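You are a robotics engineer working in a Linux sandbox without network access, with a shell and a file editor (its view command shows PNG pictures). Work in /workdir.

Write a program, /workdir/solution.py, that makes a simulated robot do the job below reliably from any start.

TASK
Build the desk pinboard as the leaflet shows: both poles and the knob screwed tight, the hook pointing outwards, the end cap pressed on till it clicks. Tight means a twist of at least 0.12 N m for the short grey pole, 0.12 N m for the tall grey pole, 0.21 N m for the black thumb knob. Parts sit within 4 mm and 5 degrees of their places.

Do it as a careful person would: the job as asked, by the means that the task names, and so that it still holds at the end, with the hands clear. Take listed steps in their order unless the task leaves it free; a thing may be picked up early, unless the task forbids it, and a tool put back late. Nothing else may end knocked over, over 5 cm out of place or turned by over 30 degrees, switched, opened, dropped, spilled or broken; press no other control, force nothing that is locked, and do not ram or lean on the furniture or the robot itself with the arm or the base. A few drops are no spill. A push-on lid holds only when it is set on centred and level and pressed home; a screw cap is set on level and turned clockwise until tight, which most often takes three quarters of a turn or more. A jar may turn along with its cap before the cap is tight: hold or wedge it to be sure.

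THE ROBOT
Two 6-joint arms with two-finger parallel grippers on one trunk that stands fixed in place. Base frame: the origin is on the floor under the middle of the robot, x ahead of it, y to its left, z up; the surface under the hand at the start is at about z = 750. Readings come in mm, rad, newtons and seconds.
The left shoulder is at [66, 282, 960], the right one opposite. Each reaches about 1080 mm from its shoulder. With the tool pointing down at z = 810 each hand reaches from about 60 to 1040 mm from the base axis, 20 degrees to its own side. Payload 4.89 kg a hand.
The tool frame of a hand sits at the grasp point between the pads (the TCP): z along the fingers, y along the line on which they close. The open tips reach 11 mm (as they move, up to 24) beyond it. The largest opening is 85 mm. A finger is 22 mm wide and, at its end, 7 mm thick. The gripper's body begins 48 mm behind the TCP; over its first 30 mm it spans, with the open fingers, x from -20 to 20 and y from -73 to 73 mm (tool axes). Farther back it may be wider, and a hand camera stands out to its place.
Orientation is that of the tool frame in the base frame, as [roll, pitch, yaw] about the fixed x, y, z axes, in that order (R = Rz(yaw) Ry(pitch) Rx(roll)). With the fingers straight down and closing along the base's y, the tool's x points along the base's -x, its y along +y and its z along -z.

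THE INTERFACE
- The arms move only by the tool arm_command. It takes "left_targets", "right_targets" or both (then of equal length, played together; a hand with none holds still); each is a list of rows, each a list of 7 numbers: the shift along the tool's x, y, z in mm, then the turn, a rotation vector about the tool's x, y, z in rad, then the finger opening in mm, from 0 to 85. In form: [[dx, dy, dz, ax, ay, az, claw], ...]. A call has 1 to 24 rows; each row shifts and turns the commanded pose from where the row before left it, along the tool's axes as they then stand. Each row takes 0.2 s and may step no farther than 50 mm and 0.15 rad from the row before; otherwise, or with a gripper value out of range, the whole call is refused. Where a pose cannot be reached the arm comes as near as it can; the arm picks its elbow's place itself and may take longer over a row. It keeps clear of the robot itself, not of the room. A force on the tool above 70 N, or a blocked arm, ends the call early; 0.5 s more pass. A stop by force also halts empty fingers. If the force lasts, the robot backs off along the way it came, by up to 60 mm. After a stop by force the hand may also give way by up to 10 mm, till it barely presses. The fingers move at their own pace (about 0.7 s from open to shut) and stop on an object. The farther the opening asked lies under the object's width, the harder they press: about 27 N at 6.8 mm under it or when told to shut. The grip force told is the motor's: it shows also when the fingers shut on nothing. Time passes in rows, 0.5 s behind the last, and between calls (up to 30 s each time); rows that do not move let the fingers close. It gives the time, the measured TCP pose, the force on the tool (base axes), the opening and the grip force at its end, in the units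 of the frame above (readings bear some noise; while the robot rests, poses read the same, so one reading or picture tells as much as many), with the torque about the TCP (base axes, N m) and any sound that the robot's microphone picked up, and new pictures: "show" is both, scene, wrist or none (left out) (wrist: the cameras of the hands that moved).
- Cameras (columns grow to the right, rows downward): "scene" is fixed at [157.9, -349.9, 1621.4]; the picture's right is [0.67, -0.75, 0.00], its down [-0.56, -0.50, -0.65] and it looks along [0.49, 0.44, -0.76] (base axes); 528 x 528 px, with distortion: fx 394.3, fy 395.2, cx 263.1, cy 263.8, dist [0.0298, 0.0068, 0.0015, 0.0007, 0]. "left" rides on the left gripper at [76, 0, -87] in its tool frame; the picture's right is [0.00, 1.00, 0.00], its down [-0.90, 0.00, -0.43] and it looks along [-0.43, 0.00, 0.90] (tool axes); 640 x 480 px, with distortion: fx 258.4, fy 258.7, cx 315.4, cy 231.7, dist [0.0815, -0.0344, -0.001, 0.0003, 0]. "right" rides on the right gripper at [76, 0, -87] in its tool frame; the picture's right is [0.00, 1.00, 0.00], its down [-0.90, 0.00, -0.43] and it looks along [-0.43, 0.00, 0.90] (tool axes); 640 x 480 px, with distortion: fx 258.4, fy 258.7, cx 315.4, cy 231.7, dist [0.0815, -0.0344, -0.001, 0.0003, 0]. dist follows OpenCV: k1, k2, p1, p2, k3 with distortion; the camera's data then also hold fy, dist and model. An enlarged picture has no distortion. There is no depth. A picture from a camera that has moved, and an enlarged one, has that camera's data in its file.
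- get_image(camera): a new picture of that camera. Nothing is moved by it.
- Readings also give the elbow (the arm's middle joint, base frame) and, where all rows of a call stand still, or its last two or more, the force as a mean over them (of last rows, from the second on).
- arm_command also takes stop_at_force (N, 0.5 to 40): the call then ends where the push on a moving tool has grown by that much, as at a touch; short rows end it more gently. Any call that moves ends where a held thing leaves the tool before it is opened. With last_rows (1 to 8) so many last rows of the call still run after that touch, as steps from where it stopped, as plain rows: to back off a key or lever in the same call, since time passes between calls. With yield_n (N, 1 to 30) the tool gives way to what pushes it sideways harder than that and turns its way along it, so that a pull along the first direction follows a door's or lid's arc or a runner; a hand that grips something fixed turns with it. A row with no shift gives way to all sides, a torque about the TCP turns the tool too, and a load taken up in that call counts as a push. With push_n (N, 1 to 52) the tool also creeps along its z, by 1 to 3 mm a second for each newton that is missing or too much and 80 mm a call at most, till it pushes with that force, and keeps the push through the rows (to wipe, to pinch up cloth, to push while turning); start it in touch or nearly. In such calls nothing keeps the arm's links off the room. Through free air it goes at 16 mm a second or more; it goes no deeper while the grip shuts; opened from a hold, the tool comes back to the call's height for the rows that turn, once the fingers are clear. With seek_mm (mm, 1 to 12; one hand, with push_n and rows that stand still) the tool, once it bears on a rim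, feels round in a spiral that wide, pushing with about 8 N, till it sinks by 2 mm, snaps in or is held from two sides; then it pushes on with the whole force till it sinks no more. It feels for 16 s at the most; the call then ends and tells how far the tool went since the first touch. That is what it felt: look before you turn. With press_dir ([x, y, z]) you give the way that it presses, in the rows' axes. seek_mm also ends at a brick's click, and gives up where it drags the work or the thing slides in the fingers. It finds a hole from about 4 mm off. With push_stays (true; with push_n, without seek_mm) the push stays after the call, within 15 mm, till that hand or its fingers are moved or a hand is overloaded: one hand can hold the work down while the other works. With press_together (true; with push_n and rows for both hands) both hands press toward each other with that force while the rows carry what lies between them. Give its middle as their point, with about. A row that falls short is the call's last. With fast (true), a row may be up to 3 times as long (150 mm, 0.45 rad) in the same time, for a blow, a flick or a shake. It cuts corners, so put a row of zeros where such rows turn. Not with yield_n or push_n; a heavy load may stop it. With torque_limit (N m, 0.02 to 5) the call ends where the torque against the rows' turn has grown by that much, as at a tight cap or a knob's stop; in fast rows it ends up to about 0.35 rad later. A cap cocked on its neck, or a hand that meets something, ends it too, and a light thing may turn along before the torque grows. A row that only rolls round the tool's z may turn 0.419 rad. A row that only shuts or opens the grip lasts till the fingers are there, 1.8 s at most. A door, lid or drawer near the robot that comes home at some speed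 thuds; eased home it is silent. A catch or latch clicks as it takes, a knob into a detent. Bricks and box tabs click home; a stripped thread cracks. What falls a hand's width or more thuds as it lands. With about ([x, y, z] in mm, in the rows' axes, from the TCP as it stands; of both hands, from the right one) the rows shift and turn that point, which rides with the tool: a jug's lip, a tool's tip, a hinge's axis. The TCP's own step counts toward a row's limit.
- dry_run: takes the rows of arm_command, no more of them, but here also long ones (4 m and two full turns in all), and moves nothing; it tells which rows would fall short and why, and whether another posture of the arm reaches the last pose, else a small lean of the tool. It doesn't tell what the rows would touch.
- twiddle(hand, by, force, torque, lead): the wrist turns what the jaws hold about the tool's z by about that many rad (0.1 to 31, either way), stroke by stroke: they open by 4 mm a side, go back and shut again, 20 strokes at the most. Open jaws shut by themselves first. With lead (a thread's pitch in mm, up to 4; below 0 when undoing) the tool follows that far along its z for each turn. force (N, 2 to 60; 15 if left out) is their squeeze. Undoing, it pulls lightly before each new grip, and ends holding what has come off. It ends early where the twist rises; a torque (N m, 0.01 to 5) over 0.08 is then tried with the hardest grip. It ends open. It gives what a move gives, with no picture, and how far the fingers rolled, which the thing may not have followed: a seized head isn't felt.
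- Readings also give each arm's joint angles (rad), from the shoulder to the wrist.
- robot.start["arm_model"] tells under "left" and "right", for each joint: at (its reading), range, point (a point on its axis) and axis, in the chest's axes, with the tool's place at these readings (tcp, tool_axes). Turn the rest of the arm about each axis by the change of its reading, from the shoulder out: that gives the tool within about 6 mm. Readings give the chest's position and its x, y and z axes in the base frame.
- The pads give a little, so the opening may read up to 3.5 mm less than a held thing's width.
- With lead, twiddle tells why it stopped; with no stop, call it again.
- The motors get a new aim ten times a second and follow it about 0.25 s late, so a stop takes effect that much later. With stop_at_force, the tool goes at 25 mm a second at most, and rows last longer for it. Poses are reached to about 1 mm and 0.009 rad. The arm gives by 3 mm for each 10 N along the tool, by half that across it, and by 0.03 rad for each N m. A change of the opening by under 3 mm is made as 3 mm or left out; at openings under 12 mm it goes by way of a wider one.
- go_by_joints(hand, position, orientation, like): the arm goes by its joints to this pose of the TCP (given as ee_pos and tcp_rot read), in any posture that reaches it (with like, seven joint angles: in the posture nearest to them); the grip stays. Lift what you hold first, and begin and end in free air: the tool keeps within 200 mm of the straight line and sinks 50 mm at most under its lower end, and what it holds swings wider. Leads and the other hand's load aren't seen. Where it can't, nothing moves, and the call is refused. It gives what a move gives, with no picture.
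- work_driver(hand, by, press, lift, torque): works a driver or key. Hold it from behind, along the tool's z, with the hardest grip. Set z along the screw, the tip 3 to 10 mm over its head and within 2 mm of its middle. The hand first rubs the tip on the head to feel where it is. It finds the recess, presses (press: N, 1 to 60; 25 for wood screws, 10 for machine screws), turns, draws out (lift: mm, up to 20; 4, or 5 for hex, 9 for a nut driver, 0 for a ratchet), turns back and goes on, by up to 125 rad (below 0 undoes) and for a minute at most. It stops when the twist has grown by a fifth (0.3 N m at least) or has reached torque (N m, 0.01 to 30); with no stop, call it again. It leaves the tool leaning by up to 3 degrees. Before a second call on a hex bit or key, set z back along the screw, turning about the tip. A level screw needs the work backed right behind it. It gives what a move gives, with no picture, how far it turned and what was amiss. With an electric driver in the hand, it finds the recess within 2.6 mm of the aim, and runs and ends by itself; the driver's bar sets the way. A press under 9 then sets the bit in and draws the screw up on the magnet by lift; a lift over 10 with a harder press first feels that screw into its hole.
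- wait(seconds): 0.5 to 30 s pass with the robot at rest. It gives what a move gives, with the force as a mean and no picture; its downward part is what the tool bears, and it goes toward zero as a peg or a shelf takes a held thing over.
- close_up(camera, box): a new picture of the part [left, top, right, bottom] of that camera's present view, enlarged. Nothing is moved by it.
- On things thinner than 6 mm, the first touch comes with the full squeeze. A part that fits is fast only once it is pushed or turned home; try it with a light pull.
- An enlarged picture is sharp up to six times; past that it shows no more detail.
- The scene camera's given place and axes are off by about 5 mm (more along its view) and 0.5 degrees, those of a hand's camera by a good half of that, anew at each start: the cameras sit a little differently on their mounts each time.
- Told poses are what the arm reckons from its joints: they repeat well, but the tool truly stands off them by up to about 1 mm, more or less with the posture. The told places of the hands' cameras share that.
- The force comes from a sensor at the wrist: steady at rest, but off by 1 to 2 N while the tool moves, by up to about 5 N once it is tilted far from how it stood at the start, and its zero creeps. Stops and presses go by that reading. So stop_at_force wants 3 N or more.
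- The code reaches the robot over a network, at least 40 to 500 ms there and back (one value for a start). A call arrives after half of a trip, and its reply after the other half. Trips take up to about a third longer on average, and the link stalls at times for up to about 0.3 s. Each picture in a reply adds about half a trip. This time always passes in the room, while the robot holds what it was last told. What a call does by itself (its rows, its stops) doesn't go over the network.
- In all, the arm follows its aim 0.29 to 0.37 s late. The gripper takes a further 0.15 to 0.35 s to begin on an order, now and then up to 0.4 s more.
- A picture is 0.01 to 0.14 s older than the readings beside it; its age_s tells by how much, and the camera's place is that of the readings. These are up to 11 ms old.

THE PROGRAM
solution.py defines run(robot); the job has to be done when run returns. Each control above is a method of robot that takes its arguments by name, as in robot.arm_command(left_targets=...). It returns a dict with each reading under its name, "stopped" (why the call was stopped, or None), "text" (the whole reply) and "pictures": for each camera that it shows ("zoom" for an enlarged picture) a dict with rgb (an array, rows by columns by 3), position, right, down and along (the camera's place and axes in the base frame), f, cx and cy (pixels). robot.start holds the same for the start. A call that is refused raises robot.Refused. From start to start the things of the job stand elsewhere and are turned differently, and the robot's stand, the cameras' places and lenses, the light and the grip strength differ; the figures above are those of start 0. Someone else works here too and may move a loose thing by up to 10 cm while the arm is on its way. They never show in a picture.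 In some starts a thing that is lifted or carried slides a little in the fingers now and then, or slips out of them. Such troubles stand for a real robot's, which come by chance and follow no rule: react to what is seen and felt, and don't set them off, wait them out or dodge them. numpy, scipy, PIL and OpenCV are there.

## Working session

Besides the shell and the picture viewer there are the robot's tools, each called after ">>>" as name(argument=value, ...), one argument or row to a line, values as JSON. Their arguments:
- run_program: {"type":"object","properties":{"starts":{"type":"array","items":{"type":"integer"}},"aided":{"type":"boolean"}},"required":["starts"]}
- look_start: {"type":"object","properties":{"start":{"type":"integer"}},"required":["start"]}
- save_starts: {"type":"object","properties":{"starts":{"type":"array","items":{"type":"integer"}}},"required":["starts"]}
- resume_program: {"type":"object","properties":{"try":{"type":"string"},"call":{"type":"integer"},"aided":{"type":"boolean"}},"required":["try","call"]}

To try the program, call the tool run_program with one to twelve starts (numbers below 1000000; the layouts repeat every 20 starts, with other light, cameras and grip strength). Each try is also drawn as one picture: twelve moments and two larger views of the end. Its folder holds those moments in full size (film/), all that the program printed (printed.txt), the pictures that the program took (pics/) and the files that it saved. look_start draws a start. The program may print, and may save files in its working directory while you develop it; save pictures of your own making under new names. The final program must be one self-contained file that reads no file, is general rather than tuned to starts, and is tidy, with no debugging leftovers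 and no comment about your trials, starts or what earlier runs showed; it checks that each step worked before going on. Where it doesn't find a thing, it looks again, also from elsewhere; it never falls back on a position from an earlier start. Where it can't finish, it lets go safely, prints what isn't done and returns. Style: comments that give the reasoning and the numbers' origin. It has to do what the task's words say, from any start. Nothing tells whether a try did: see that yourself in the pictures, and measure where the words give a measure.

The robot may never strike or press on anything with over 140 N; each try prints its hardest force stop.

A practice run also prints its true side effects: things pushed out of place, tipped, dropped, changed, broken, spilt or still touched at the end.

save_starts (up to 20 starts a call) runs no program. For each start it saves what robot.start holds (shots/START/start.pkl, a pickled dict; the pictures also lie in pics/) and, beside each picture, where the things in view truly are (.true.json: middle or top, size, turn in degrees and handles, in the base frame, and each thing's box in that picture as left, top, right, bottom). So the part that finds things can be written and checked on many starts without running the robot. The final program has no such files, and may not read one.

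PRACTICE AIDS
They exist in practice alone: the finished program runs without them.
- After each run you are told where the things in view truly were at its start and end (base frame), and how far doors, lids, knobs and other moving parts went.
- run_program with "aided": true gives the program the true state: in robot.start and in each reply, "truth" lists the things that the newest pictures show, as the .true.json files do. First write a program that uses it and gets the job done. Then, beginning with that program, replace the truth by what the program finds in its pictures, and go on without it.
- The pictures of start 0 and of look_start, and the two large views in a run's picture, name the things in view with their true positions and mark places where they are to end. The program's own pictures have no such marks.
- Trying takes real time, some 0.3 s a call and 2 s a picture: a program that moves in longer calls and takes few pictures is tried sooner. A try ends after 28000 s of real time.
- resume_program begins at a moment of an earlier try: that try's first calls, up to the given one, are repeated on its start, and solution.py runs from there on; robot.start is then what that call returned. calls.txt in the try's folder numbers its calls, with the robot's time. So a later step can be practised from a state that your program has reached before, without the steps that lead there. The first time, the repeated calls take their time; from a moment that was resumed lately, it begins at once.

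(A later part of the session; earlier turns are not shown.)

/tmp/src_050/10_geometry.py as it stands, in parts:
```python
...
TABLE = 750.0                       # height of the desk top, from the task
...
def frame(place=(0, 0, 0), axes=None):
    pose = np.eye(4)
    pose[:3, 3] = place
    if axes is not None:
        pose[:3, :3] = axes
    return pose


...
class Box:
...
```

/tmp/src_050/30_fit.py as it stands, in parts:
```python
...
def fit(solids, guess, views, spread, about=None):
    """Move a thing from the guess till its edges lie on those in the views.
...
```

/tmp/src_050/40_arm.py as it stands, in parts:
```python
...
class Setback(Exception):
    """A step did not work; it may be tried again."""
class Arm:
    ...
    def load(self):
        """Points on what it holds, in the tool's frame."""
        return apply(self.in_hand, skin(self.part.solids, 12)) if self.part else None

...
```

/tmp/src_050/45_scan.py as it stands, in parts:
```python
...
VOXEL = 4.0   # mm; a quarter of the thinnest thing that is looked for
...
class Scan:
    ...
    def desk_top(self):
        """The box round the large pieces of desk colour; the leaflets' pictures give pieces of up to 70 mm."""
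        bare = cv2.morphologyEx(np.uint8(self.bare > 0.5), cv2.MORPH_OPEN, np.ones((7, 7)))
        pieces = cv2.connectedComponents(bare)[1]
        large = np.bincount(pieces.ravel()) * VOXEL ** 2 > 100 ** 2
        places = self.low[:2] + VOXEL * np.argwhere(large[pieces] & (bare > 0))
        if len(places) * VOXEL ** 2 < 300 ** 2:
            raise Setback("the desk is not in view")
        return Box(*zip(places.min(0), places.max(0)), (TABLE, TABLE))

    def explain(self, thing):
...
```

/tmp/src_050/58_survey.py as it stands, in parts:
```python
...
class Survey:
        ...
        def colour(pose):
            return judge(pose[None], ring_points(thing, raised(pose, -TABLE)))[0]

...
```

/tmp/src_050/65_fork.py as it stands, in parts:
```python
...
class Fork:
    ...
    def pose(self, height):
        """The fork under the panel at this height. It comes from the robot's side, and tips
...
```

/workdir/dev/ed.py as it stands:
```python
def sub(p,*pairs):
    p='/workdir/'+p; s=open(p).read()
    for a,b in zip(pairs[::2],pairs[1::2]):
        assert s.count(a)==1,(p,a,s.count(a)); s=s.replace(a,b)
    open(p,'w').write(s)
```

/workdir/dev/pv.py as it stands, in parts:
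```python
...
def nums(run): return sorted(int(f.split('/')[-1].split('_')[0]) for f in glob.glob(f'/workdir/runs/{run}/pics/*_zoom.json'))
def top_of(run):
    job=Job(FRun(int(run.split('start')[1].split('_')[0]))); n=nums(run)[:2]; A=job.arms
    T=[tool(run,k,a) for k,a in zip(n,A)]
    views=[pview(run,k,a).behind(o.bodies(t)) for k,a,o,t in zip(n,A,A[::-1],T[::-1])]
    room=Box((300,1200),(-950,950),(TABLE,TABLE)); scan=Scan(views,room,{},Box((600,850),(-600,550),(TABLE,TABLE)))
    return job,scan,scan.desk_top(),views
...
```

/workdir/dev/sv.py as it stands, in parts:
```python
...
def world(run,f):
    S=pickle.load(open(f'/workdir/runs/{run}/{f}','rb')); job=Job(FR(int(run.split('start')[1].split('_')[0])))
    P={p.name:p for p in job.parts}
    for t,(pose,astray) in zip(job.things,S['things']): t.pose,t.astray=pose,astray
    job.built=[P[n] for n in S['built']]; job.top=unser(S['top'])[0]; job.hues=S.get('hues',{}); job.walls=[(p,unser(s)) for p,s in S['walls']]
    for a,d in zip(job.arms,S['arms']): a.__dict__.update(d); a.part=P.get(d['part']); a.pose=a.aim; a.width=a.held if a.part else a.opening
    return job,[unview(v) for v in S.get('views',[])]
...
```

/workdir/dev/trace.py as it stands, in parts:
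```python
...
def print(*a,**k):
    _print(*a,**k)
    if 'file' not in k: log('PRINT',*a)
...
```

View /workdir/pics/a.png

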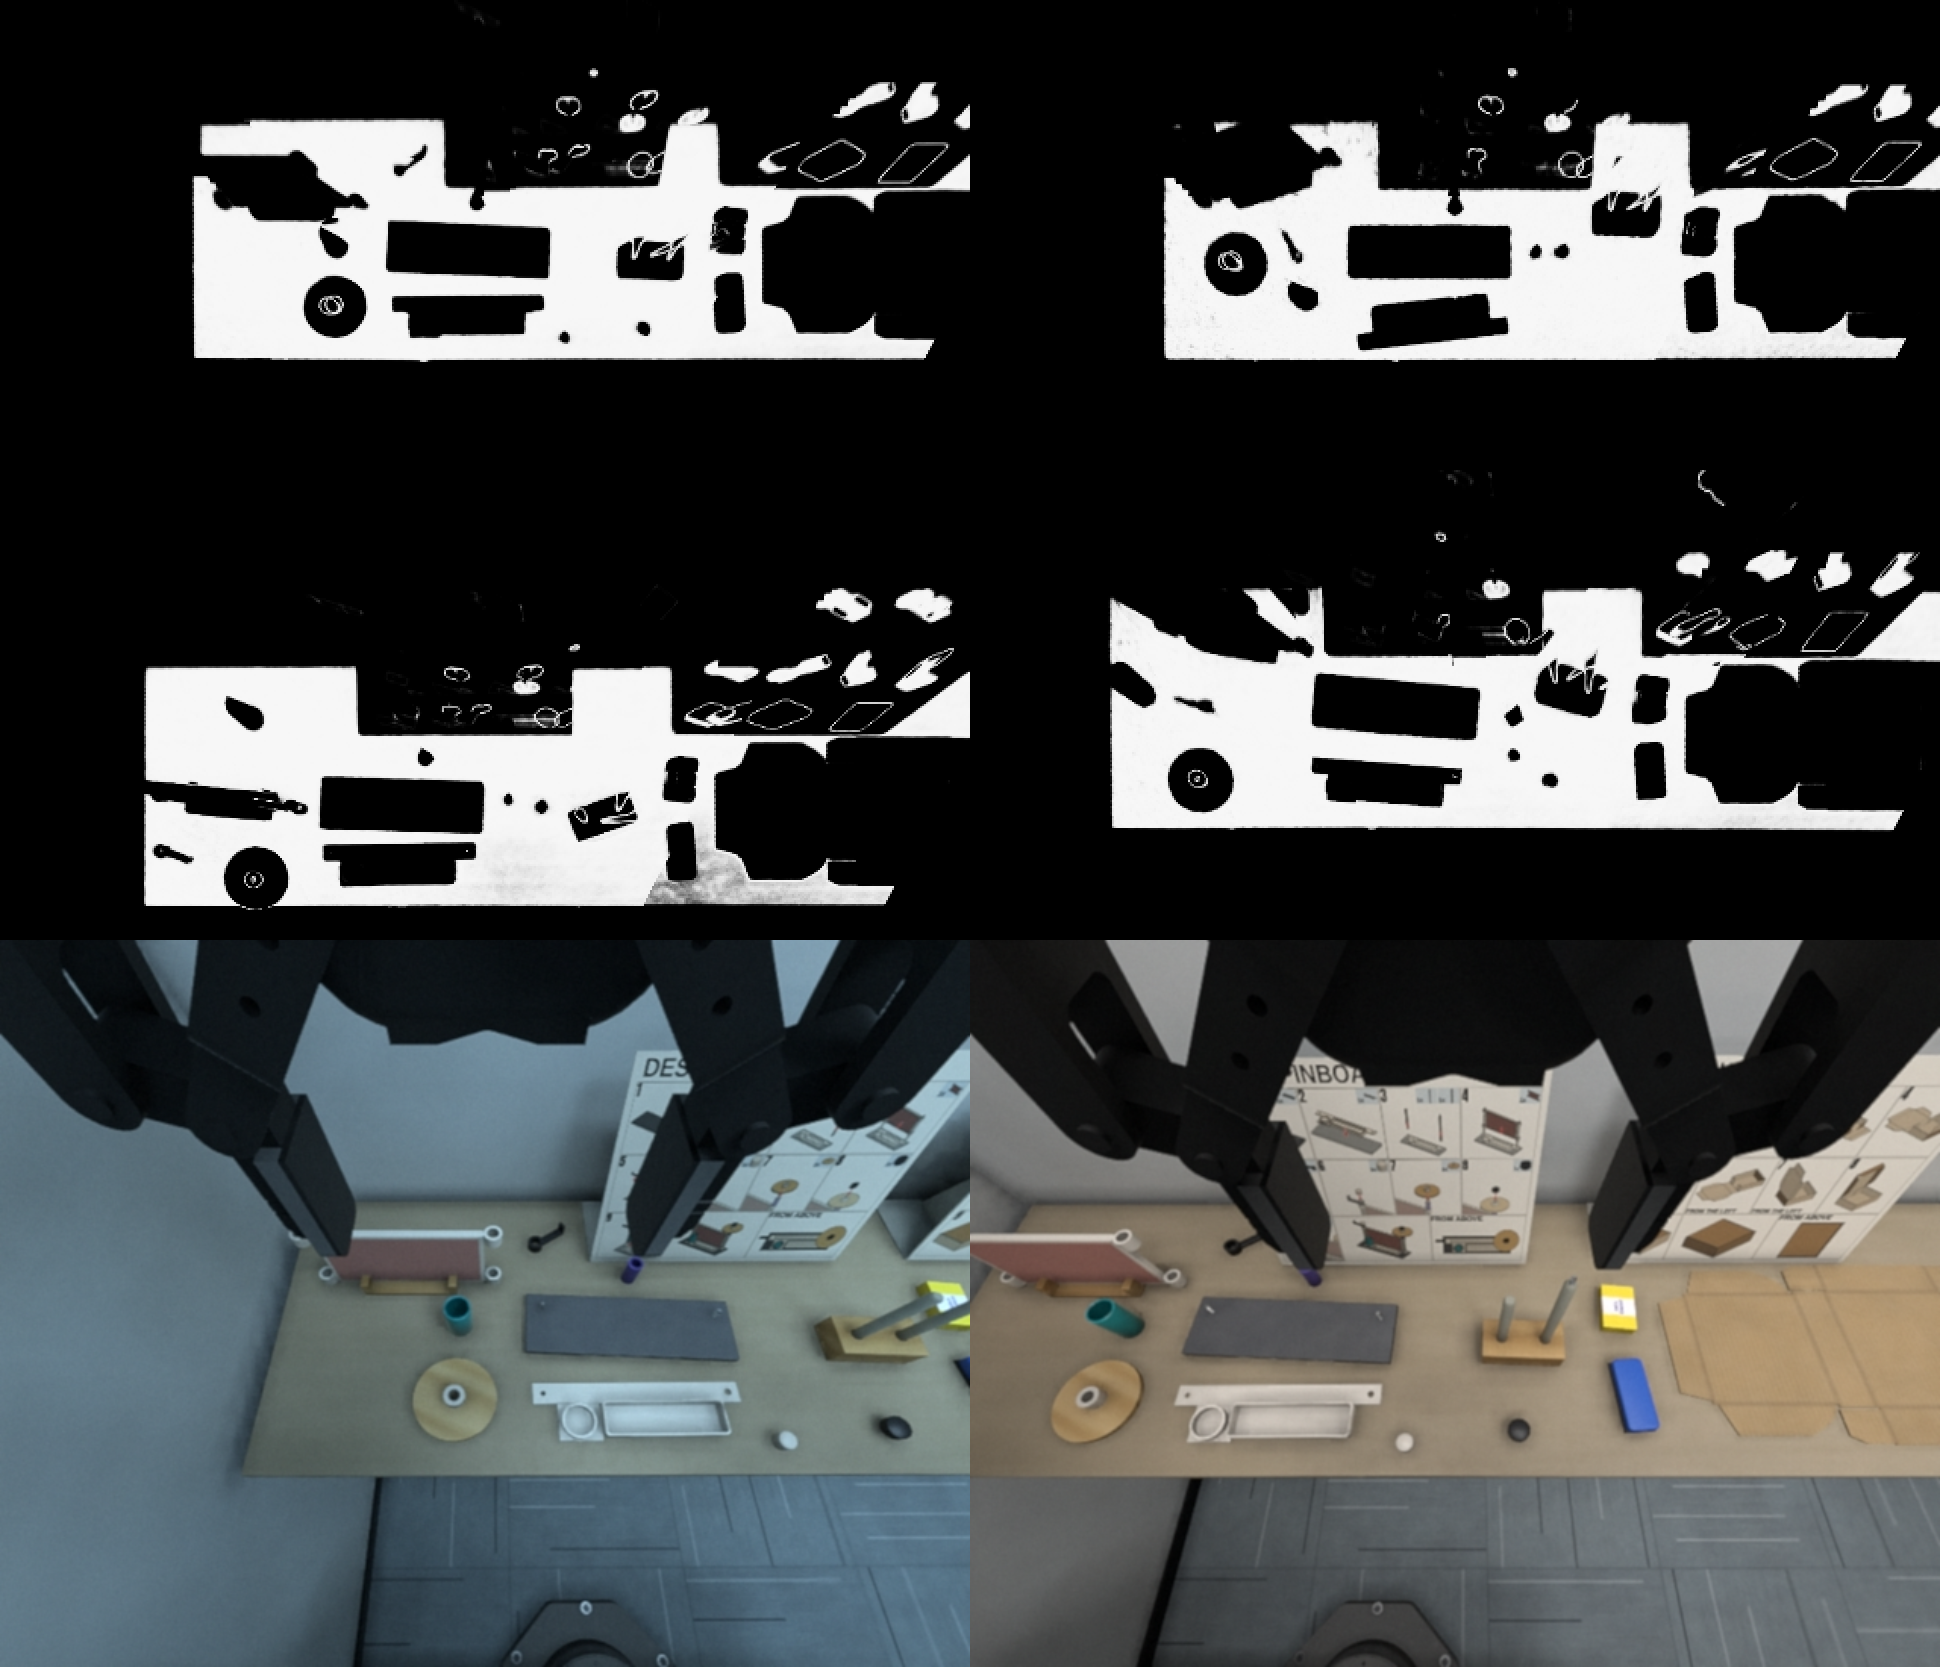

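```bash
cd /workdir && cat dev/res.py dev/mkres.py dev/drop.py dev/drop2.py; sed -n 80,200p dev/trace.py; cat dev/mc.py
```

```text
# ---- dev: go on from a saved state
class R:
    def __init__(s,robot):
        s.r=robot; s.start=dict(robot.start)
        s.start['arm_model']={'left':{'point':[[60,420,0]]},'right':{'point':[[60,-420,0]]}}
        s.start['pictures']={h:robot.get_image(camera=h)['pictures'][h] for h in('left','right')}
        s.start['chest position']=[0,0,960]
    def __getattr__(s,n): return getattr(s.r,n)
def unser(L):
    out=[]
    for n,d in L:
        o=object.__new__(globals()[n]); o.__dict__.update(d); out.append(o)
    return out
def run(robot):
    import base64; S=pickle.loads(base64.b64decode(STATE))
    job=Job(R(robot)); P={p.name:p for p in job.parts}
    for t,(pose,astray) in zip(job.things,S['things']): t.pose,t.astray=pose,astray
    job.built=[P[n] for n in S['built']]; job.top=unser(S['top'])[0]; job.hues=S['hues']; job.walls=[(p,unser(s)) for p,s in S['walls']]
    job.walls[0][1][0].low[0]=job.top.low[0]-30
    for a,d in zip(job.arms,S['arms']): a.__dict__.update(d); a.part=P.get(d['part'])
    job.surveyor.calibrated=True
    try:
        job.surveyor.survey([job.base])
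        for part in job.to_do()[:NPARTS]: job.persist(job.fit_on,part)
        if not job.to_do(): job.persist(job.aim_hook,job.parts[5])
        print('DONE')
    except Setback as e: print('Giving up',e)
    finally: job.finish()
# mkres.py RUN FILE T NPARTS
import sys,pickle,base64
run,f=sys.argv[1:3]; b=open(f'/workdir/runs/{run}/{f}','rb').read(); t=float(sys.argv[3])
open('/workdir/dev/_state.py','w').write(f'\nNPARTS={sys.argv[4]}\nSTATE={base64.b64encode(b)!r}\n')
C=[l.split() for l in open(f'/workdir/runs/{run}/calls.txt')]
print('call',min((c for c in C if c[-1]=='wait'),key=lambda c:abs(float(c[1])-t)),t)


# ---- dev: let go of parts on purpose, to practise the recovery
DROP=set(); SLIDE=set(); RNG=[]; ROWS=(3,24); NDROP=3
def plan_drops(s,r,dt,robot):
    RNG.append(np.random.default_rng(int(np.asarray(robot.start['pictures']['left']['rgb'],np.int64).sum())))
    names=list(RNG[0].permutation(['short pole','tall pole','spacer','hook','end cap','knob','cup','shelf']))
    DROP.update(names[:NDROP]); SLIDE.update([n for n in names[NDROP:] if n in('short pole','tall pole','spacer','cup')][:1]); log('PLAN drop',DROP,'slide',SLIDE)
hook(Job,'__init__',plan_drops)
_close=Job.close_round; SL=[0]
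def close_round(s,arm,pose,width,part):
    if part.name in SLIDE and sys._getframe(1).f_code.co_name=='take' and not part.fallen():
        SLIDE.clear(); SL[0]=RNG[0].uniform(8,17); log(f'  FAKE SLIDE {SL[0]:.0f}'); pose=raised(pose,SL[0])
    return _close(s,arm,pose,width,part)
Job.close_round=close_round
def a_take(s,arm,dt,part,goals=None):
    arm.in_hand=inverse(arm.pose)@raised(arm.pose@arm.in_hand,SL[0]); SL[0]=0
hook(Job,'take',a_take)
_rows=Arm.rows
def rows(self,poses):
    cmd=_rows(self,poses)
    if self.part and self.part.name in DROP and getattr(self,'count',None) is None:
        DROP.discard(self.part.name); self.count=int(RNG[0].integers(*ROWS)); log(f'  DROP {self.part.name} at row {self.count}')
    if not self.part: self.count=None
    for row in cmd[self.hand+'_targets']:
        if getattr(self,'count',None) is None: break
        self.count-=1
        if self.count<=0: row[6]=min(self.held+5,85.)
        if self.count==0: log('  DROPPED at',self.aim[:3,3].round())
    return cmd
Arm.rows=rows
_follow=Arm.follow
def follow(self,poses,**o):
    if getattr(self,'count',None) is None and not (self.part and self.part.name in DROP): return _follow(self,poses,**o)
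    for k in range(0,len(poses),8):
        r=_follow(self,poses[k:k+8],**o)
        if self.count is not None and self.count<=0:
            self.count=None; self.robot.wait(seconds=1); _follow(self,[self.aim]*3); return 'the held thing left the tool'
        if r: return r
Arm.follow=follow


# ---- dev: let go of parts on purpose, to practise the recovery
DROP=set(); SLIDE=set(); RNG=[]; ROWS=(4,20); NDROP=3
def plan_drops(s,r,dt,robot):
    RNG.append(np.random.default_rng(int(np.asarray(robot.start['pictures']['left']['rgb'],np.int64).sum())))
    names=list(RNG[0].permutation(['short pole','tall pole','spacer','hook','end cap','knob','cup','shelf']))
    DROP.update(['panel',('ledge','shelf')[RNG[0].integers(2)]]); log('PLAN drop',DROP,'slide',SLIDE)
hook(Job,'__init__',plan_drops)
_close=Job.close_round; SL=[0]
def close_round(s,arm,pose,width,part):
    if part.name in SLIDE and sys._getframe(1).f_code.co_name=='take' and not part.fallen():
        SLIDE.clear(); SL[0]=RNG[0].uniform(8,17); log(f'  FAKE SLIDE {SL[0]:.0f}'); pose=raised(pose,SL[0])
    return _close(s,arm,pose,width,part)
Job.close_round=close_round
def a_take(s,arm,dt,part,goals=None):
    arm.in_hand=inverse(arm.pose)@raised(arm.pose@arm.in_hand,SL[0]); SL[0]=0
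hook(Job,'take',a_take)
_rows=Arm.rows
def rows(self,poses):
    cmd=_rows(self,poses)
    if self.part and self.part.name in DROP and getattr(self,'count',None) is None:
        DROP.discard(self.part.name); self.count=int(RNG[0].integers(*ROWS)); log(f'  DROP {self.part.name} at row {self.count}')
    if not self.part: self.count=None
    for row in cmd[self.hand+'_targets']:
        if getattr(self,'count',None) is None: break
        self.count-=1
        if self.count<=0: row[6]=min(self.held+5,85.)
        if self.count==0: log('  DROPPED at',self.aim[:3,3].round())
    return cmd
Arm.rows=rows
_follow=Arm.follow
def follow(self,poses,**o):
    if getattr(self,'count',None) is None and not (self.part and self.part.name in DROP): return _follow(self,poses,**o)
    for k in range(0,len(poses),8):
        r=_follow(self,poses[k:k+8],**o)
        if self.count is not None and self.count<=0:
            self.count=None; self.robot.wait(seconds=1); _follow(self,[self.aim]*3); return 'the held thing left the tool'
        if r: return r
Arm.follow=follow
    log(f'  MADE {part.name} lead {apply(part.pose,part.middle).round()} t{tilt(part.pose):.0f} -> {apply(f.pose,part.middle).round()} t{tilt(f.pose):.0f} sup {f.support:.2f} ev {f.evidence:.0f} rival {rival:.0f} mouth {mouth} sunk {s.sunk(part,f.pose)} ({dt:.0f}s)')
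hook(Desk,'make_out',a_make,lambda *a:FITS.clear())
hook(Surveyor,'examine',lambda s,r,dt,part,leads:log('EXAMINED',part.name,r,ps(part.pose),'astray',part.astray))
DUMP=('knob','end cap')
hook(Desk,'fit',a_fit)
def state(job):
    return dict(things=[(t.pose,t.astray) for t in job.things],built=[p.name for p in job.built],top=ser([job.top]),hues=job.hues,walls=[(p,ser(s)) for p,s in job.walls],
        arms=[dict(aim=a.aim,opening=a.opening,mount=a.mount,camera=a.camera,touching=a.touching,in_hand=a.in_hand,part=a.part and a.part.name,held=a.held) for a in job.arms])
def b_survey(s,desk,views,things):
    QUIET[0]=1; pickle.dump(dict(state(desk),views=[serv(v) for v in views]),open(f'survey{N[0]+1:03d}.pkl','wb')); s.old={t:t.pose for t in desk.things}
def a_survey(s,r,dt,desk,views,things):
    QUIET[0]=0
    log(f'SURVEY v{N[0]+1} {dt:.0f}s missing:',[t.name for t in things if t not in s.found+[desk.rest]],'; '.join(f'{t.name} {ps(t.pose)}' for t in s.found if t.astray or s.old[t] is not None and np.linalg.norm((t.pose-s.old[t])[:3,3])>8))
    for v in views: snap('survey',v,*[t.body for t in s.found])
hook(Survey,'__init__',a_survey,b_survey)
hook(Job,'__init__',lambda s,r,dt,robot:JOB.append(s))
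hook(Surveyor,'find_desk',lambda s,r,dt:log('desk',s.desk.top.low,s.desk.top.high))
hook(Surveyor,'calibrate',lambda s,r,dt:log('cal',*[ps(a.mount) for a in s.desk.arms]))
def a_choose(s,r,dt,part,goals=None):
    if sys._getframe(2).f_code.co_name=='take':
        log(f'  choose {part.name}:',r and f'{r.arm.hand} w{r.width} grip {r.grip[:3,3].round()} lean {math.degrees(math.acos(min(1,-r.grip[2,2]))):.0f} roll {r.arm.roll(r.pose@r.grip):.2f} at {r.pose[:3,3].round()}',f'({dt:.1f}s)')
hook(Job,'choose',a_choose)
hook(Job,'hemmed_in',lambda s,r,dt:log('hemmed',[p.name for p in r],f'{dt:.0f}s'))
hook(Job,'put_down',lambda s,r,dt,arm,spots:log('put down',ps(spots[0])))
hook(Witness,'choose_lookouts',lambda s,r,dt,b:log(f'  lookouts {s.arm.hand}',*[((P@s.arm.camera)[:3,3]-s.rims.mean(0)).round() for P in r],f'({dt:.1f}s)'))
hook(Witness,'sight',lambda s,r,dt,*a:log('  SIGHT' if s.desk.other(s.arm).part else '  INSPECT',s.part.name,ps(inverse(s.desk.goal(s.part))@r)))
hook(Fork,'rings',lambda s,r,dt,sp:log(f'  RINGS h{s.height:.0f} shift{s.shift[:2]}',r[0][0],r[0][1],f'{r[1]:.2f} w{s.guide.width}'))
def b_fit_on(s,part):
    TAG[0]=part.name; t=s.robot.wait(seconds=0.5)['t']; log('=====',part.name,f't{t:.0f}')
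    f=f'state_{part.name.replace(" ","")}.pkl'
    if not __import__('os').path.exists(f): pickle.dump(dict(state(s),t=t),open(f,'wb'))
hook(Job,'fit_on',None,b_fit_on)
def b_stand(s,part):
    if part.fallen(): pickle.dump(state(s),open(f'stand{N[0]:03d}.pkl','wb')); log('STAND UP',part.name,f'stand{N[0]:03d}')
hook(Job,'stand_up',None,b_stand)
hook(Job,'relocate',lambda s,r,dt,part,turns,helps:log('relocate',part.name,len(turns),r,f'{dt:.0f}s'))
hook(Job,'regrip',None,lambda s,p:log('  REGRIP'))
hook(Job,'aim_hook',None,lambda s,p:(log('===== aim hook'),TAG.__setitem__(0,'aim')))
hook(Job,'finish',None,lambda s:log('FINISH',f"t{s.arms[0].reply['t']:.0f} cpu{time.process_time():.0f}"))
hook(Job,'draw_out',lambda s,r,dt,part:log('DRAWN OUT',part.name,f'{dt:.0f}s'),lambda s,p:log('DRAW OUT',p.name,apply(p.pose,p.middle)))
# mc.py SEED COUNT [part names] : random fallen poses, is there a way on?
from sv import *
import os,types
def tilt(P): return math.degrees(math.acos(np.clip(P[2,2],-1,1)))
def d(c): return f"{c.arm.hand[0]} w{c.width:.0f}/{c.opening:.0f} take{180-tilt(c.pose@c.grip):.0f} put{180-tilt(c.goal@c.grip):.0f} ->{c.goal[:2,3].round()} t{tilt(c.goal):.0f}"
RUNS=sorted(r.split('/')[-1] for r in glob.glob('/workdir/runs/03[678]*') if os.path.exists(r+'/state_cup.pkl'))
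def bare_scan(run):
    f=f'/tmp/bare_{run}.pkl'
    if not os.path.exists(f):
        s=sorted(glob.glob(f'/workdir/runs/{run}/survey*.pkl'))[1]
        job,V=world(run,os.path.basename(s)); S=Scan(V,job.top,job.hues); pickle.dump((S.low,S.size,S.bare),open(f,'wb'))
    S=object.__new__(Scan); S.low,S.size,S.bare=pickle.load(open(f,'rb')); return S
def setup(run,name):
    first,_=world(run,'state_ledge.pkl'); job,_=world(run,f'state_{name.replace(" ","")}.pkl'); S=bare_scan(run)
    cells=np.indices(S.bare.shape).reshape(2,-1).T; places=np.c_[S.low[:2]+VOXEL*cells,np.full(len(cells),TABLE)]
    gone=[first.parts[k].body for k,p in enumerate(job.parts) if p in job.built or p.name==name]
    under=hidden(places,1e6*UP,gone).reshape(S.bare.shape)
    S.bare=np.maximum(S.bare,cv2.dilate(np.uint8(under),np.ones((7,7)))*(job.top.distance(places)<1).reshape(S.bare.shape))
    job.surveyor.scan=S
    for a in job.arms: a.aim=a.pose=a.home; a.opening=a.width=85.
    return job,next(p for p in job.parts if p.name==name)
def free(job,p,P):
    pts=apply(P,skin(p.solids,4)); m=apply(P,p.middle)
    return job.top.low[0]+5<m[0] and gaps(pts,np.zeros(len(pts)),job.bodies(p)+job.walls[1:],5.).min()>0.2
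def sample(job,p,rng):
    while True:
        a,b=apply(p.pose,p.middle),apply(job.goal(p),p.middle)
        at=a+(b-a)*rng.uniform()**2+rng.normal(0,50,3)
        tips={'end cap':[turn(y=1.7),turn(y=math.pi)],'knob':[turn(y=.9),turn(y=math.pi),turn(y=1.57)],'hook':[turn(x=1.57),turn(x=-1.57)],'panel':[turn(x=math.pi/2)]}.get(p.name,[turn(y=math.pi/2)])
        P=p.centred(at,turn(z=rng.uniform(0,6.28))@tips[rng.integers(len(tips))]); P=raised(P,TABLE-p.lowest(P))
        if not free(job,p,P): continue
        way=turn(z=rng.uniform(0,6.28))[:,0]
        for k in range(int(rng.exponential(30)) if p.name!='panel' else 0):
            if not free(job,p,shifted(P,2*way)): return P,'touch'
            P=shifted(P,2*way)
        return P,'free'
def trial(job,p):
    out=[]
    def take(part,goals):
        c=job.choose(part,goals); out.append(d(c)); return c
    def put_down(c,goals): p.pose=raised(c.goal,-LEEWAY)
    job.take,job.put_down=take,put_down; job.surveyor.examine=lambda *a:True
    try:
        job.stand_up(p); c=job.choose(p); out.append('FINAL '+(d(c) if c else 'NONE'))
    except Setback as e: out.append('FAIL')
    return ' | '.join(out)
if __name__=='__main__':
    seed,count=map(int,sys.argv[1:3]); names=sys.argv[3].split(',') if len(sys.argv)>3 else ['short pole','tall pole','spacer','hook','end cap','knob','cup']
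    for k in range(seed,seed+count):
        rng=np.random.default_rng(k); run=RUNS[rng.integers(len(RUNS))]; name=names[k%len(names)]
        job,p=setup(run,name); p.pose,how=sample(job,p,rng); p.astray=True; t0=time.time()
        pts=apply(p.pose,skin(p.solids,4)); near=sorted((round(float(gaps(pts,np.zeros(len(pts)),[t.body],99.).min())),t.name) for t in job.things if t is not p and t.pose is not None)[:2]
        m=apply(p.pose,p.middle); head=f'{k} {run[4:]} {name} t{tilt(p.pose):.0f} {how} {near} walls{(job.top.high[:2]-m[:2]).round()}'
        print(head,'::',trial(job,p),f'{time.time()-t0:.0f}s',flush=True)
```

```bash
cd /workdir && PYTHONPATH=dev python - <<'E'
from ed import sub
sub('src/45_scan.py','''        """The box round the large pieces of desk colour; the leaflets' pictures give pieces of up to 70 mm."""
        bare = cv2.morphologyEx(np.uint8(self.bare > 0.5), cv2.MORPH_OPEN, np.ones((7, 7)))
        pieces = cv2.connectedComponents(bare)[1]
        large = np.bincount(pieces.ravel()) * VOXEL ** 2 > 100 ** 2
        places = self.low[:2] + VOXEL * np.argwhere(large[pieces] & (bare > 0))
        if len(places) * VOXEL ** 2 < 300 ** 2:
            raise Setback("the desk is not in view")
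        return Box(*zip(places.min(0), places.max(0)), (TABLE, TABLE))
''','''        """The box round the large pieces of desk colour.

        The leaflets' pictures give pieces of up to 70 mm, which may join on to the desk's back
        edge. So only the lines count that cross more desk than that.
        """
        bare = cv2.morphologyEx(np.uint8(self.bare > 0.5), cv2.MORPH_OPEN, np.ones((7, 7)))
        pieces = cv2.connectedComponents(bare)[1]
        desk = (np.bincount(pieces.ravel()) * VOXEL ** 2 > 100 ** 2)[pieces] & (bare > 0)
        if desk.sum() * VOXEL ** 2 < 300 ** 2:
            raise Setback("the desk is not in view")
        xs, ys = (self.low[axis] + VOXEL * np.flatnonzero(desk.sum(1 - axis) * VOXEL > 80) for axis in (0, 1))
        return Box(xs[[0, -1]], ys[[0, -1]], (TABLE, TABLE))
''')
E
cd dev && cat > tops.py <<'E'
from pv import *
import os
E=[]
for run in sorted(os.listdir('/workdir/runs')):
    if not ('040'<run[:3]<'052'): continue
    n=int(run.split('start')[1].split('_')[0])
    try:
        T=json.load(open(glob.glob(f'/workdir/shots/{n%20}/pics/*scene.true.json')[0])); T=T if isinstance(T,list) else T.get('things',T)
        if nums(run)[0]>10: continue
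        job,scan,top,views=top_of(run)
    except Exception as e: print(run,repr(e)); continue
    e=(top.low[0]-450+25)%50-25,(top.high[0]-925+25)%50-25,(top.high[1]-580+25)%50-25; E.append(e)
    bare=cv2.morphologyEx(np.uint8(scan.bare>.5),cv2.MORPH_OPEN,np.ones((7,7))); i=int(round((top.high[0]-scan.low[0])/4))
    print(run,top.low[:2],top.high[:2],np.array(e),'widths',bare[i-3:i+3].sum(1)*4,flush=True)
print(np.min(E,0),np.max(E,0))
E
python tops.py
```

```text
042_start127 [ 544. -614.] [1020.  578.] [-6. -5. -2.] widths [284 276 272 140  44  16]
042_start128 [ 400. -570.] [880. 630.] [0. 5. 0.] widths [724 576 448 328  84  80]
042_start129 [ 448. -618.] [928. 578.] [-2.  3. -2.] widths [328 232 268 248  92  92]
042_start130 [ 452. -626.] [928. 578.] [ 2.  3. -2.] widths [596 508 408 228  52  52]
042_start133 [ 500. -578.] [972. 622.] [ 0. -3. -8.] widths [240 240 240 240  32  40]
042_start134 [ 452. -622.] [932. 578.] [ 2.  7. -2.] widths [244 232 200 188  36  84]
044_start127 IndexError('list index out of range')
045_start127 IndexError('list index out of range')
047_start208 [ 400. -570.] [872. 618.] [  0.  -3. -12.] widths [648 688 680 400  84  84]
047_start209 [ 448. -626.] [920. 574.] [-2. -5. -6.] widths [304 300 300 300  80  44]
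047_start214 [ 448. -614.] [920. 578.] [-2. -5. -2.] widths [248 244 240 256  88  64]
047_start215 [ 500. -970.] [976. 674.] [ 0.  1. -6.] widths [604 600 444 116  40  48]
047_start217 [ 448. -622.] [924. 570.] [ -2.  -1. -10.] widths [632 600 532 472  36  76]
047_start219 [ 400. -970.] [876. 674.] [ 0.  1. -6.] widths [772 744 708 372  96  92]
048_start200 [ 452. -626.] [924. 574.] [ 2. -1. -6.] widths [592 592 588 456  72  88]
048_start201 [ 356. -970.] [832. 678.] [ 6.  7. -2.] widths [700 696 560 360  36  32]
048_start202 [ 352. -626.] [828. 574.] [ 2.  3. -6.] widths [692 692 660 432  72  68]
048_start203 [ 452. -614.] [924. 578.] [ 2. -1. -2.] widths [608 632 636 572 120 120]
048_start204 [ 540. -970.] [1024.  674.] [-10.  -1.  -6.] widths [400 320 196  88 108  28]
048_start205 [ 452. -622.] [924. 574.] [ 2. -1. -6.] widths [308 304 288 180  96  84]
049_start206 [ 500. -622.] [972. 578.] [ 0. -3. -2.] widths [372 372 328 180 104 100]
049_start207 [ 548. -610.] [1024.  574.] [-2. -1. -6.] widths [292 280 276 108  64  24]
049_start210 [ 452. -622.] [924. 578.] [ 2. -1. -2.] widths [608 608 604 612  40  76]
049_start211 [ 452. -614.] [920. 574.] [ 2. -5. -6.] widths [580 576 540 464  76  32]
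049_start212 [ 500. -618.] [972. 578.] [ 0. -3. -2.] widths [620 616 636 464 100  56]
049_start213 [ 504. -574.] [980. 622.] [ 4.  5. -8.] widths [280 244 244 260  40  48]
050_start216 [ 548. -970.] [1024.  674.] [-2. -1. -6.] widths [348 344 340 328  52   0]
050_start218 [ 500. -970.] [976. 686.] [0. 1. 6.] widths [320 308 336 272 124  92]
050_start226 [ 496. -630.] [976. 566.] [ -4.   1. -14.] widths [380 380 340 152  32  68]
050_start230 [ 448. -626.] [928. 582.] [-2.  3.  2.] widths [620 620 644 328  76  96]
050_start231 [ 444. -618.] [924. 578.] [-6. -1. -2.] widths [608 588 480 444  92 108]
050_start234 [ 448. -618.] [916. 574.] [-2. -9. -6.] widths [244 256 252 244 116  60]
051_start221 [ 348. -970.] [824. 670.] [ -2.  -1. -10.] widths [708 704 704 476  52  40]
051_start223 [ 452. -622.] [928. 578.] [ 2.  3. -2.] widths [592 584 448 316  80  84]
051_start228 [ 396. -578.] [880. 630.] [-4.  5.  0.] widths [764 760 484 432 124 112]
051_start232 [ 500. -618.] [976. 578.] [ 0.  1. -2.] widths [628 528 480 424 116  96]
051_start237 [ 444. -622.] [928. 578.] [-6.  3. -2.] widths [640 628 624 236  84 104]
051_start239 [ 400. -970.] [872. 670.] [  0.  -3. -10.] widths [684 716 716 564 156  92]
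[-10.  -9. -14.] [6. 7. 6.]
```

```bash
cd /workdir && PYTHONPATH=dev python - <<'E'
from ed import sub
sub('src/45_scan.py','''        The leaflets' pictures give pieces of up to 70 mm, which may join on to the desk's back
        edge. So only the lines count that cross more desk than that.
''','''        The leaflets' pictures give pieces of up to 70 mm, which may join on to the desk's back
        edge. So that is taken where the desk is last wider than this.
''','''        xs, ys = (self.low[axis] + VOXEL * np.flatnonzero(desk.sum(1 - axis) * VOXEL > 80) for axis in (0, 1))
        return Box(xs[[0, -1]], ys[[0, -1]], (TABLE, TABLE))
''','''        places = self.low[:2] + VOXEL * np.argwhere(desk & (desk.sum(1, keepdims=True) * VOXEL > 80))
        return Box(*zip(places.min(0), places.max(0)), (TABLE, TABLE))
''')
E
cd dev && cat > corner.py <<'E'
from sv import *
import os
for run in sorted(os.listdir('/workdir/runs')):
    if not ('035'<run[:3]<'047'): continue
    fs=sorted(glob.glob(f'/workdir/runs/{run}/survey*.pkl'))
    if len(fs)<2 or not os.path.exists(f'/workdir/runs/{run}/state_ledge.pkl'): continue
    job,_=world(run,'state_ledge.pkl')
    for f in fs[1:]:
        _,V=world(run,os.path.basename(f))
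        if len(V)>=8: break
    back,left=job.top.high[:2]; tb=round((back-925)/50)*50+925; tl=round((left-580)/50)*50+580; out=[]
    for db,dl in((-10,-14),(0,0),(10,8)):
        lines=[Box((0,0),(-700,0),(0,0)),Box((-400,0),(0,0),(0,0))]
        t0=time.time(); f=job.fit(lines,frame((tb+db,tl+dl,TABLE)),V,[],(15,15,0,0,0,0))
        out.append(f'{f.pose[:2,3]-[tb,tl]} s{f.support:.2f} n{f.count}')
    print(run,*out,f'{time.time()-t0:.1f}s',flush=True)
E
python corner.py
```

```text
036_start73 [ 3.27 -2.69] s0.97 n1184 [ 3.28 -2.68] s0.97 n1184 [ 3.28 -2.68] s0.97 n1184 0.4s
036_start74 [1.15 0.5 ] s0.91 n1400 [1.15 0.5 ] s0.91 n1400 [1.15 0.5 ] s0.91 n1400 0.4s
036_start75 [ 2.63 -1.12] s0.94 n1584 [13.24 -1.12] s0.92 n1644 [13.24 -1.12] s0.92 n1644 0.4s
036_start77 [ 4.41 -0.69] s0.96 n1320 [ 4.42 -0.69] s0.96 n1320 [ 4.42 -0.69] s0.96 n1320 0.4s
036_start91 [ 3.05 -2.25] s0.96 n1656 [ 3.05 -2.25] s0.96 n1656 [ 3.05 -2.25] s0.96 n1656 0.4s
037_start106 [ 3.26 -1.27] s0.92 n1252 [ 3.27 -1.26] s0.92 n1252 [13.8  -1.29] s0.92 n1316 0.4s
037_start111 [ 1.29 -2.15] s0.88 n1680 [11.68 -2.13] s0.88 n1680 [11.67 -2.13] s0.88 n1680 0.4s
037_start112 [ 1.35 -0.98] s0.95 n1544 [ 1.35 -0.97] s0.95 n1544 [11.52 -0.94] s0.91 n1660 0.4s
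037_start96 [ 3.57 -0.24] s0.96 n1292 [ 3.57 -0.24] s0.96 n1292 [ 3.57 -0.23] s0.96 n1292 0.4s
037_start98 [ 2.02 -1.35] s0.94 n1276 [ 2.02 -1.35] s0.94 n1276 [12.21 -1.35] s0.92 n1372 0.4s
037_start99 [3.16 0.42] s0.97 n1216 [3.16 0.42] s0.97 n1216 [3.16 0.43] s0.97 n1216 0.4s
038_start120 [4.63 0.61] s0.92 n1480 [4.63 0.62] s0.92 n1480 [15.14  0.59] s0.89 n1460 0.4s
038_start121 [ 3.85 -1.73] s0.96 n1240 [ 3.85 -1.72] s0.96 n1240 [14.36 -1.74] s0.93 n1320 0.4s
038_start122 [ 2.7  -0.88] s0.96 n1548 [ 2.71 -0.87] s0.96 n1548 [ 2.71 -0.87] s0.96 n1548 0.4s
038_start123 [ 3.8  -0.94] s0.94 n1240 [14.03 -0.91] s0.88 n1360 [14.04 -0.91] s0.89 n1360 0.4s
038_start124 [ 1.77 -1.63] s0.90 n1208 [ 1.78 -1.63] s0.90 n1208 [ 1.78 -1.62] s0.90 n1208 0.4s
038_start125 [ 1.48 -1.07] s0.83 n1528 [11.61 -1.06] s0.85 n1580 [11.61 -1.05] s0.85 n1580 0.4s
042_start127 [0.97 0.28] s0.94 n1312 [0.97 0.29] s0.94 n1312 [0.98 0.29] s0.94 n1312 0.4s
042_start128 [2.25 1.05] s0.96 n1280 [12.73  1.01] s0.92 n1340 [12.74  1.01] s0.92 n1340 0.4s
042_start129 [ 1.4  -0.38] s0.92 n1732 [11.7  -0.39] s0.91 n1732 [11.7  -0.38] s0.91 n1732 0.4s
042_start130 [ 2.21 -0.11] s0.95 n1296 [ 2.22 -0.11] s0.95 n1296 [12.61 -0.1 ] s0.94 n1296 0.4s
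042_start133 [ 1.55 -1.99] s0.95 n1172 [ 1.56 -1.99] s0.95 n1172 [11.88 -1.99] s0.93 n1168 0.4s
042_start134 [ 3.85 -2.46] s0.96 n1412 [ 3.85 -2.45] s0.96 n1412 [ 3.85 -2.45] s0.96 n1412 0.4s
```

```bash
cd /workdir/dev && sed -i 's/lines=\[Box((0,0),(-700,0),(0,0)),Box((-400,0),(0,0),(0,0))\]/lines=[Box((-480,0),(-1400,0),(0,0))]/' corner.py && python corner.py
```

```text
036_start73 [ 4.06 -2.67] s0.78 n2234 [ 4.07 -2.67] s0.78 n2234 [ 4.07 -2.66] s0.78 n2234 0.7s
036_start74 [3.72 0.49] s0.54 n2226 [3.9 0.5] s0.47 n2226 [3.74 0.5 ] s0.54 n2226 0.7s
036_start75 [ 4.96 -1.13] s0.82 n2230 [ 4.96 -1.13] s0.82 n2230 [ 4.96 -1.13] s0.82 n2230 0.7s
036_start77 [ 5.5  -0.75] s0.79 n2186 [ 5.5  -0.75] s0.79 n2186 [ 5.5  -0.75] s0.79 n2186 0.7s
036_start91 [ 4.49 -2.24] s0.83 n2304 [ 4.49 -2.24] s0.83 n2304 [ 4.49 -2.24] s0.83 n2304 0.7s
037_start106 [ 4.49 -1.31] s0.77 n2144 [ 4.5  -1.31] s0.77 n2144 [ 4.5  -1.31] s0.77 n2144 0.8s
037_start111 [ 3.96 -2.15] s0.48 n2310 [ 3.72 -2.15] s0.53 n2310 [ 3.72 -2.15] s0.53 n2310 0.7s
037_start112 [ 4.08 -0.91] s0.49 n2214 [ 4.09 -0.91] s0.49 n2214 [ 4.09 -0.91] s0.49 n2214 0.7s
037_start96 [ 5.16 -0.2 ] s0.84 n2426 [ 5.16 -0.2 ] s0.84 n2426 [ 5.16 -0.2 ] s0.84 n2426 0.7s
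037_start98 [ 4.19 -1.42] s0.84 n2126 [ 4.19 -1.42] s0.83 n2126 [ 4.19 -1.42] s0.83 n2126 0.7s
037_start99 [5.28 0.38] s0.89 n2110 [5.28 0.38] s0.89 n2110 [5.28 0.39] s0.89 n2110 0.7s
038_start120 [5.28 0.65] s0.69 n2232 [5.29 0.65] s0.68 n2232 [5.26 0.66] s0.69 n2232 0.7s
038_start121 [ 5.6  -1.62] s0.79 n2110 [ 5.62 -1.61] s0.79 n2112 [ 5.63 -1.61] s0.78 n2112 0.7s
038_start122 [ 4.91 -0.78] s0.83 n2244 [ 4.92 -0.78] s0.83 n2246 [ 4.92 -0.77] s0.83 n2246 0.7s
038_start123 [ 5.36 -0.91] s0.85 n2110 [ 5.37 -0.9 ] s0.85 n2110 [ 5.37 -0.9 ] s0.85 n2110 0.7s
038_start124 [ 4.77 -1.69] s0.75 n2394 [ 4.77 -1.69] s0.75 n2394 [ 4.77 -1.68] s0.75 n2394 0.8s
038_start125 [ 3.32 -1.07] s0.66 n2232 [ 3.3  -1.06] s0.66 n2232 [ 4.15 -1.06] s0.48 n2232 0.7s
042_start127 [4.04 0.25] s0.63 n2376 [4.06 0.25] s0.64 n2376 [4.05 0.25] s0.64 n2376 0.8s
042_start128 [4.27 1.09] s0.77 n2156 [4.28 1.1 ] s0.77 n2156 [4.28 1.1 ] s0.77 n2156 0.7s
042_start129 [ 4.38 -0.37] s0.61 n2274 [ 4.37 -0.37] s0.61 n2274 [ 4.38 -0.37] s0.61 n2274 0.8s
042_start130 [ 3.99 -0.08] s0.84 n2214 [ 4.   -0.07] s0.84 n2214 [ 3.99 -0.07] s0.84 n2214 0.7s
042_start133 [ 4.08 -1.98] s0.80 n2216 [ 4.08 -1.97] s0.80 n2216 [ 4.08 -1.97] s0.80 n2216 0.7s
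042_start134 [ 6.03 -2.41] s0.88 n2258 [ 6.03 -2.4 ] s0.88 n2258 [ 6.03 -2.4 ] s0.88 n2258 0.7s
```

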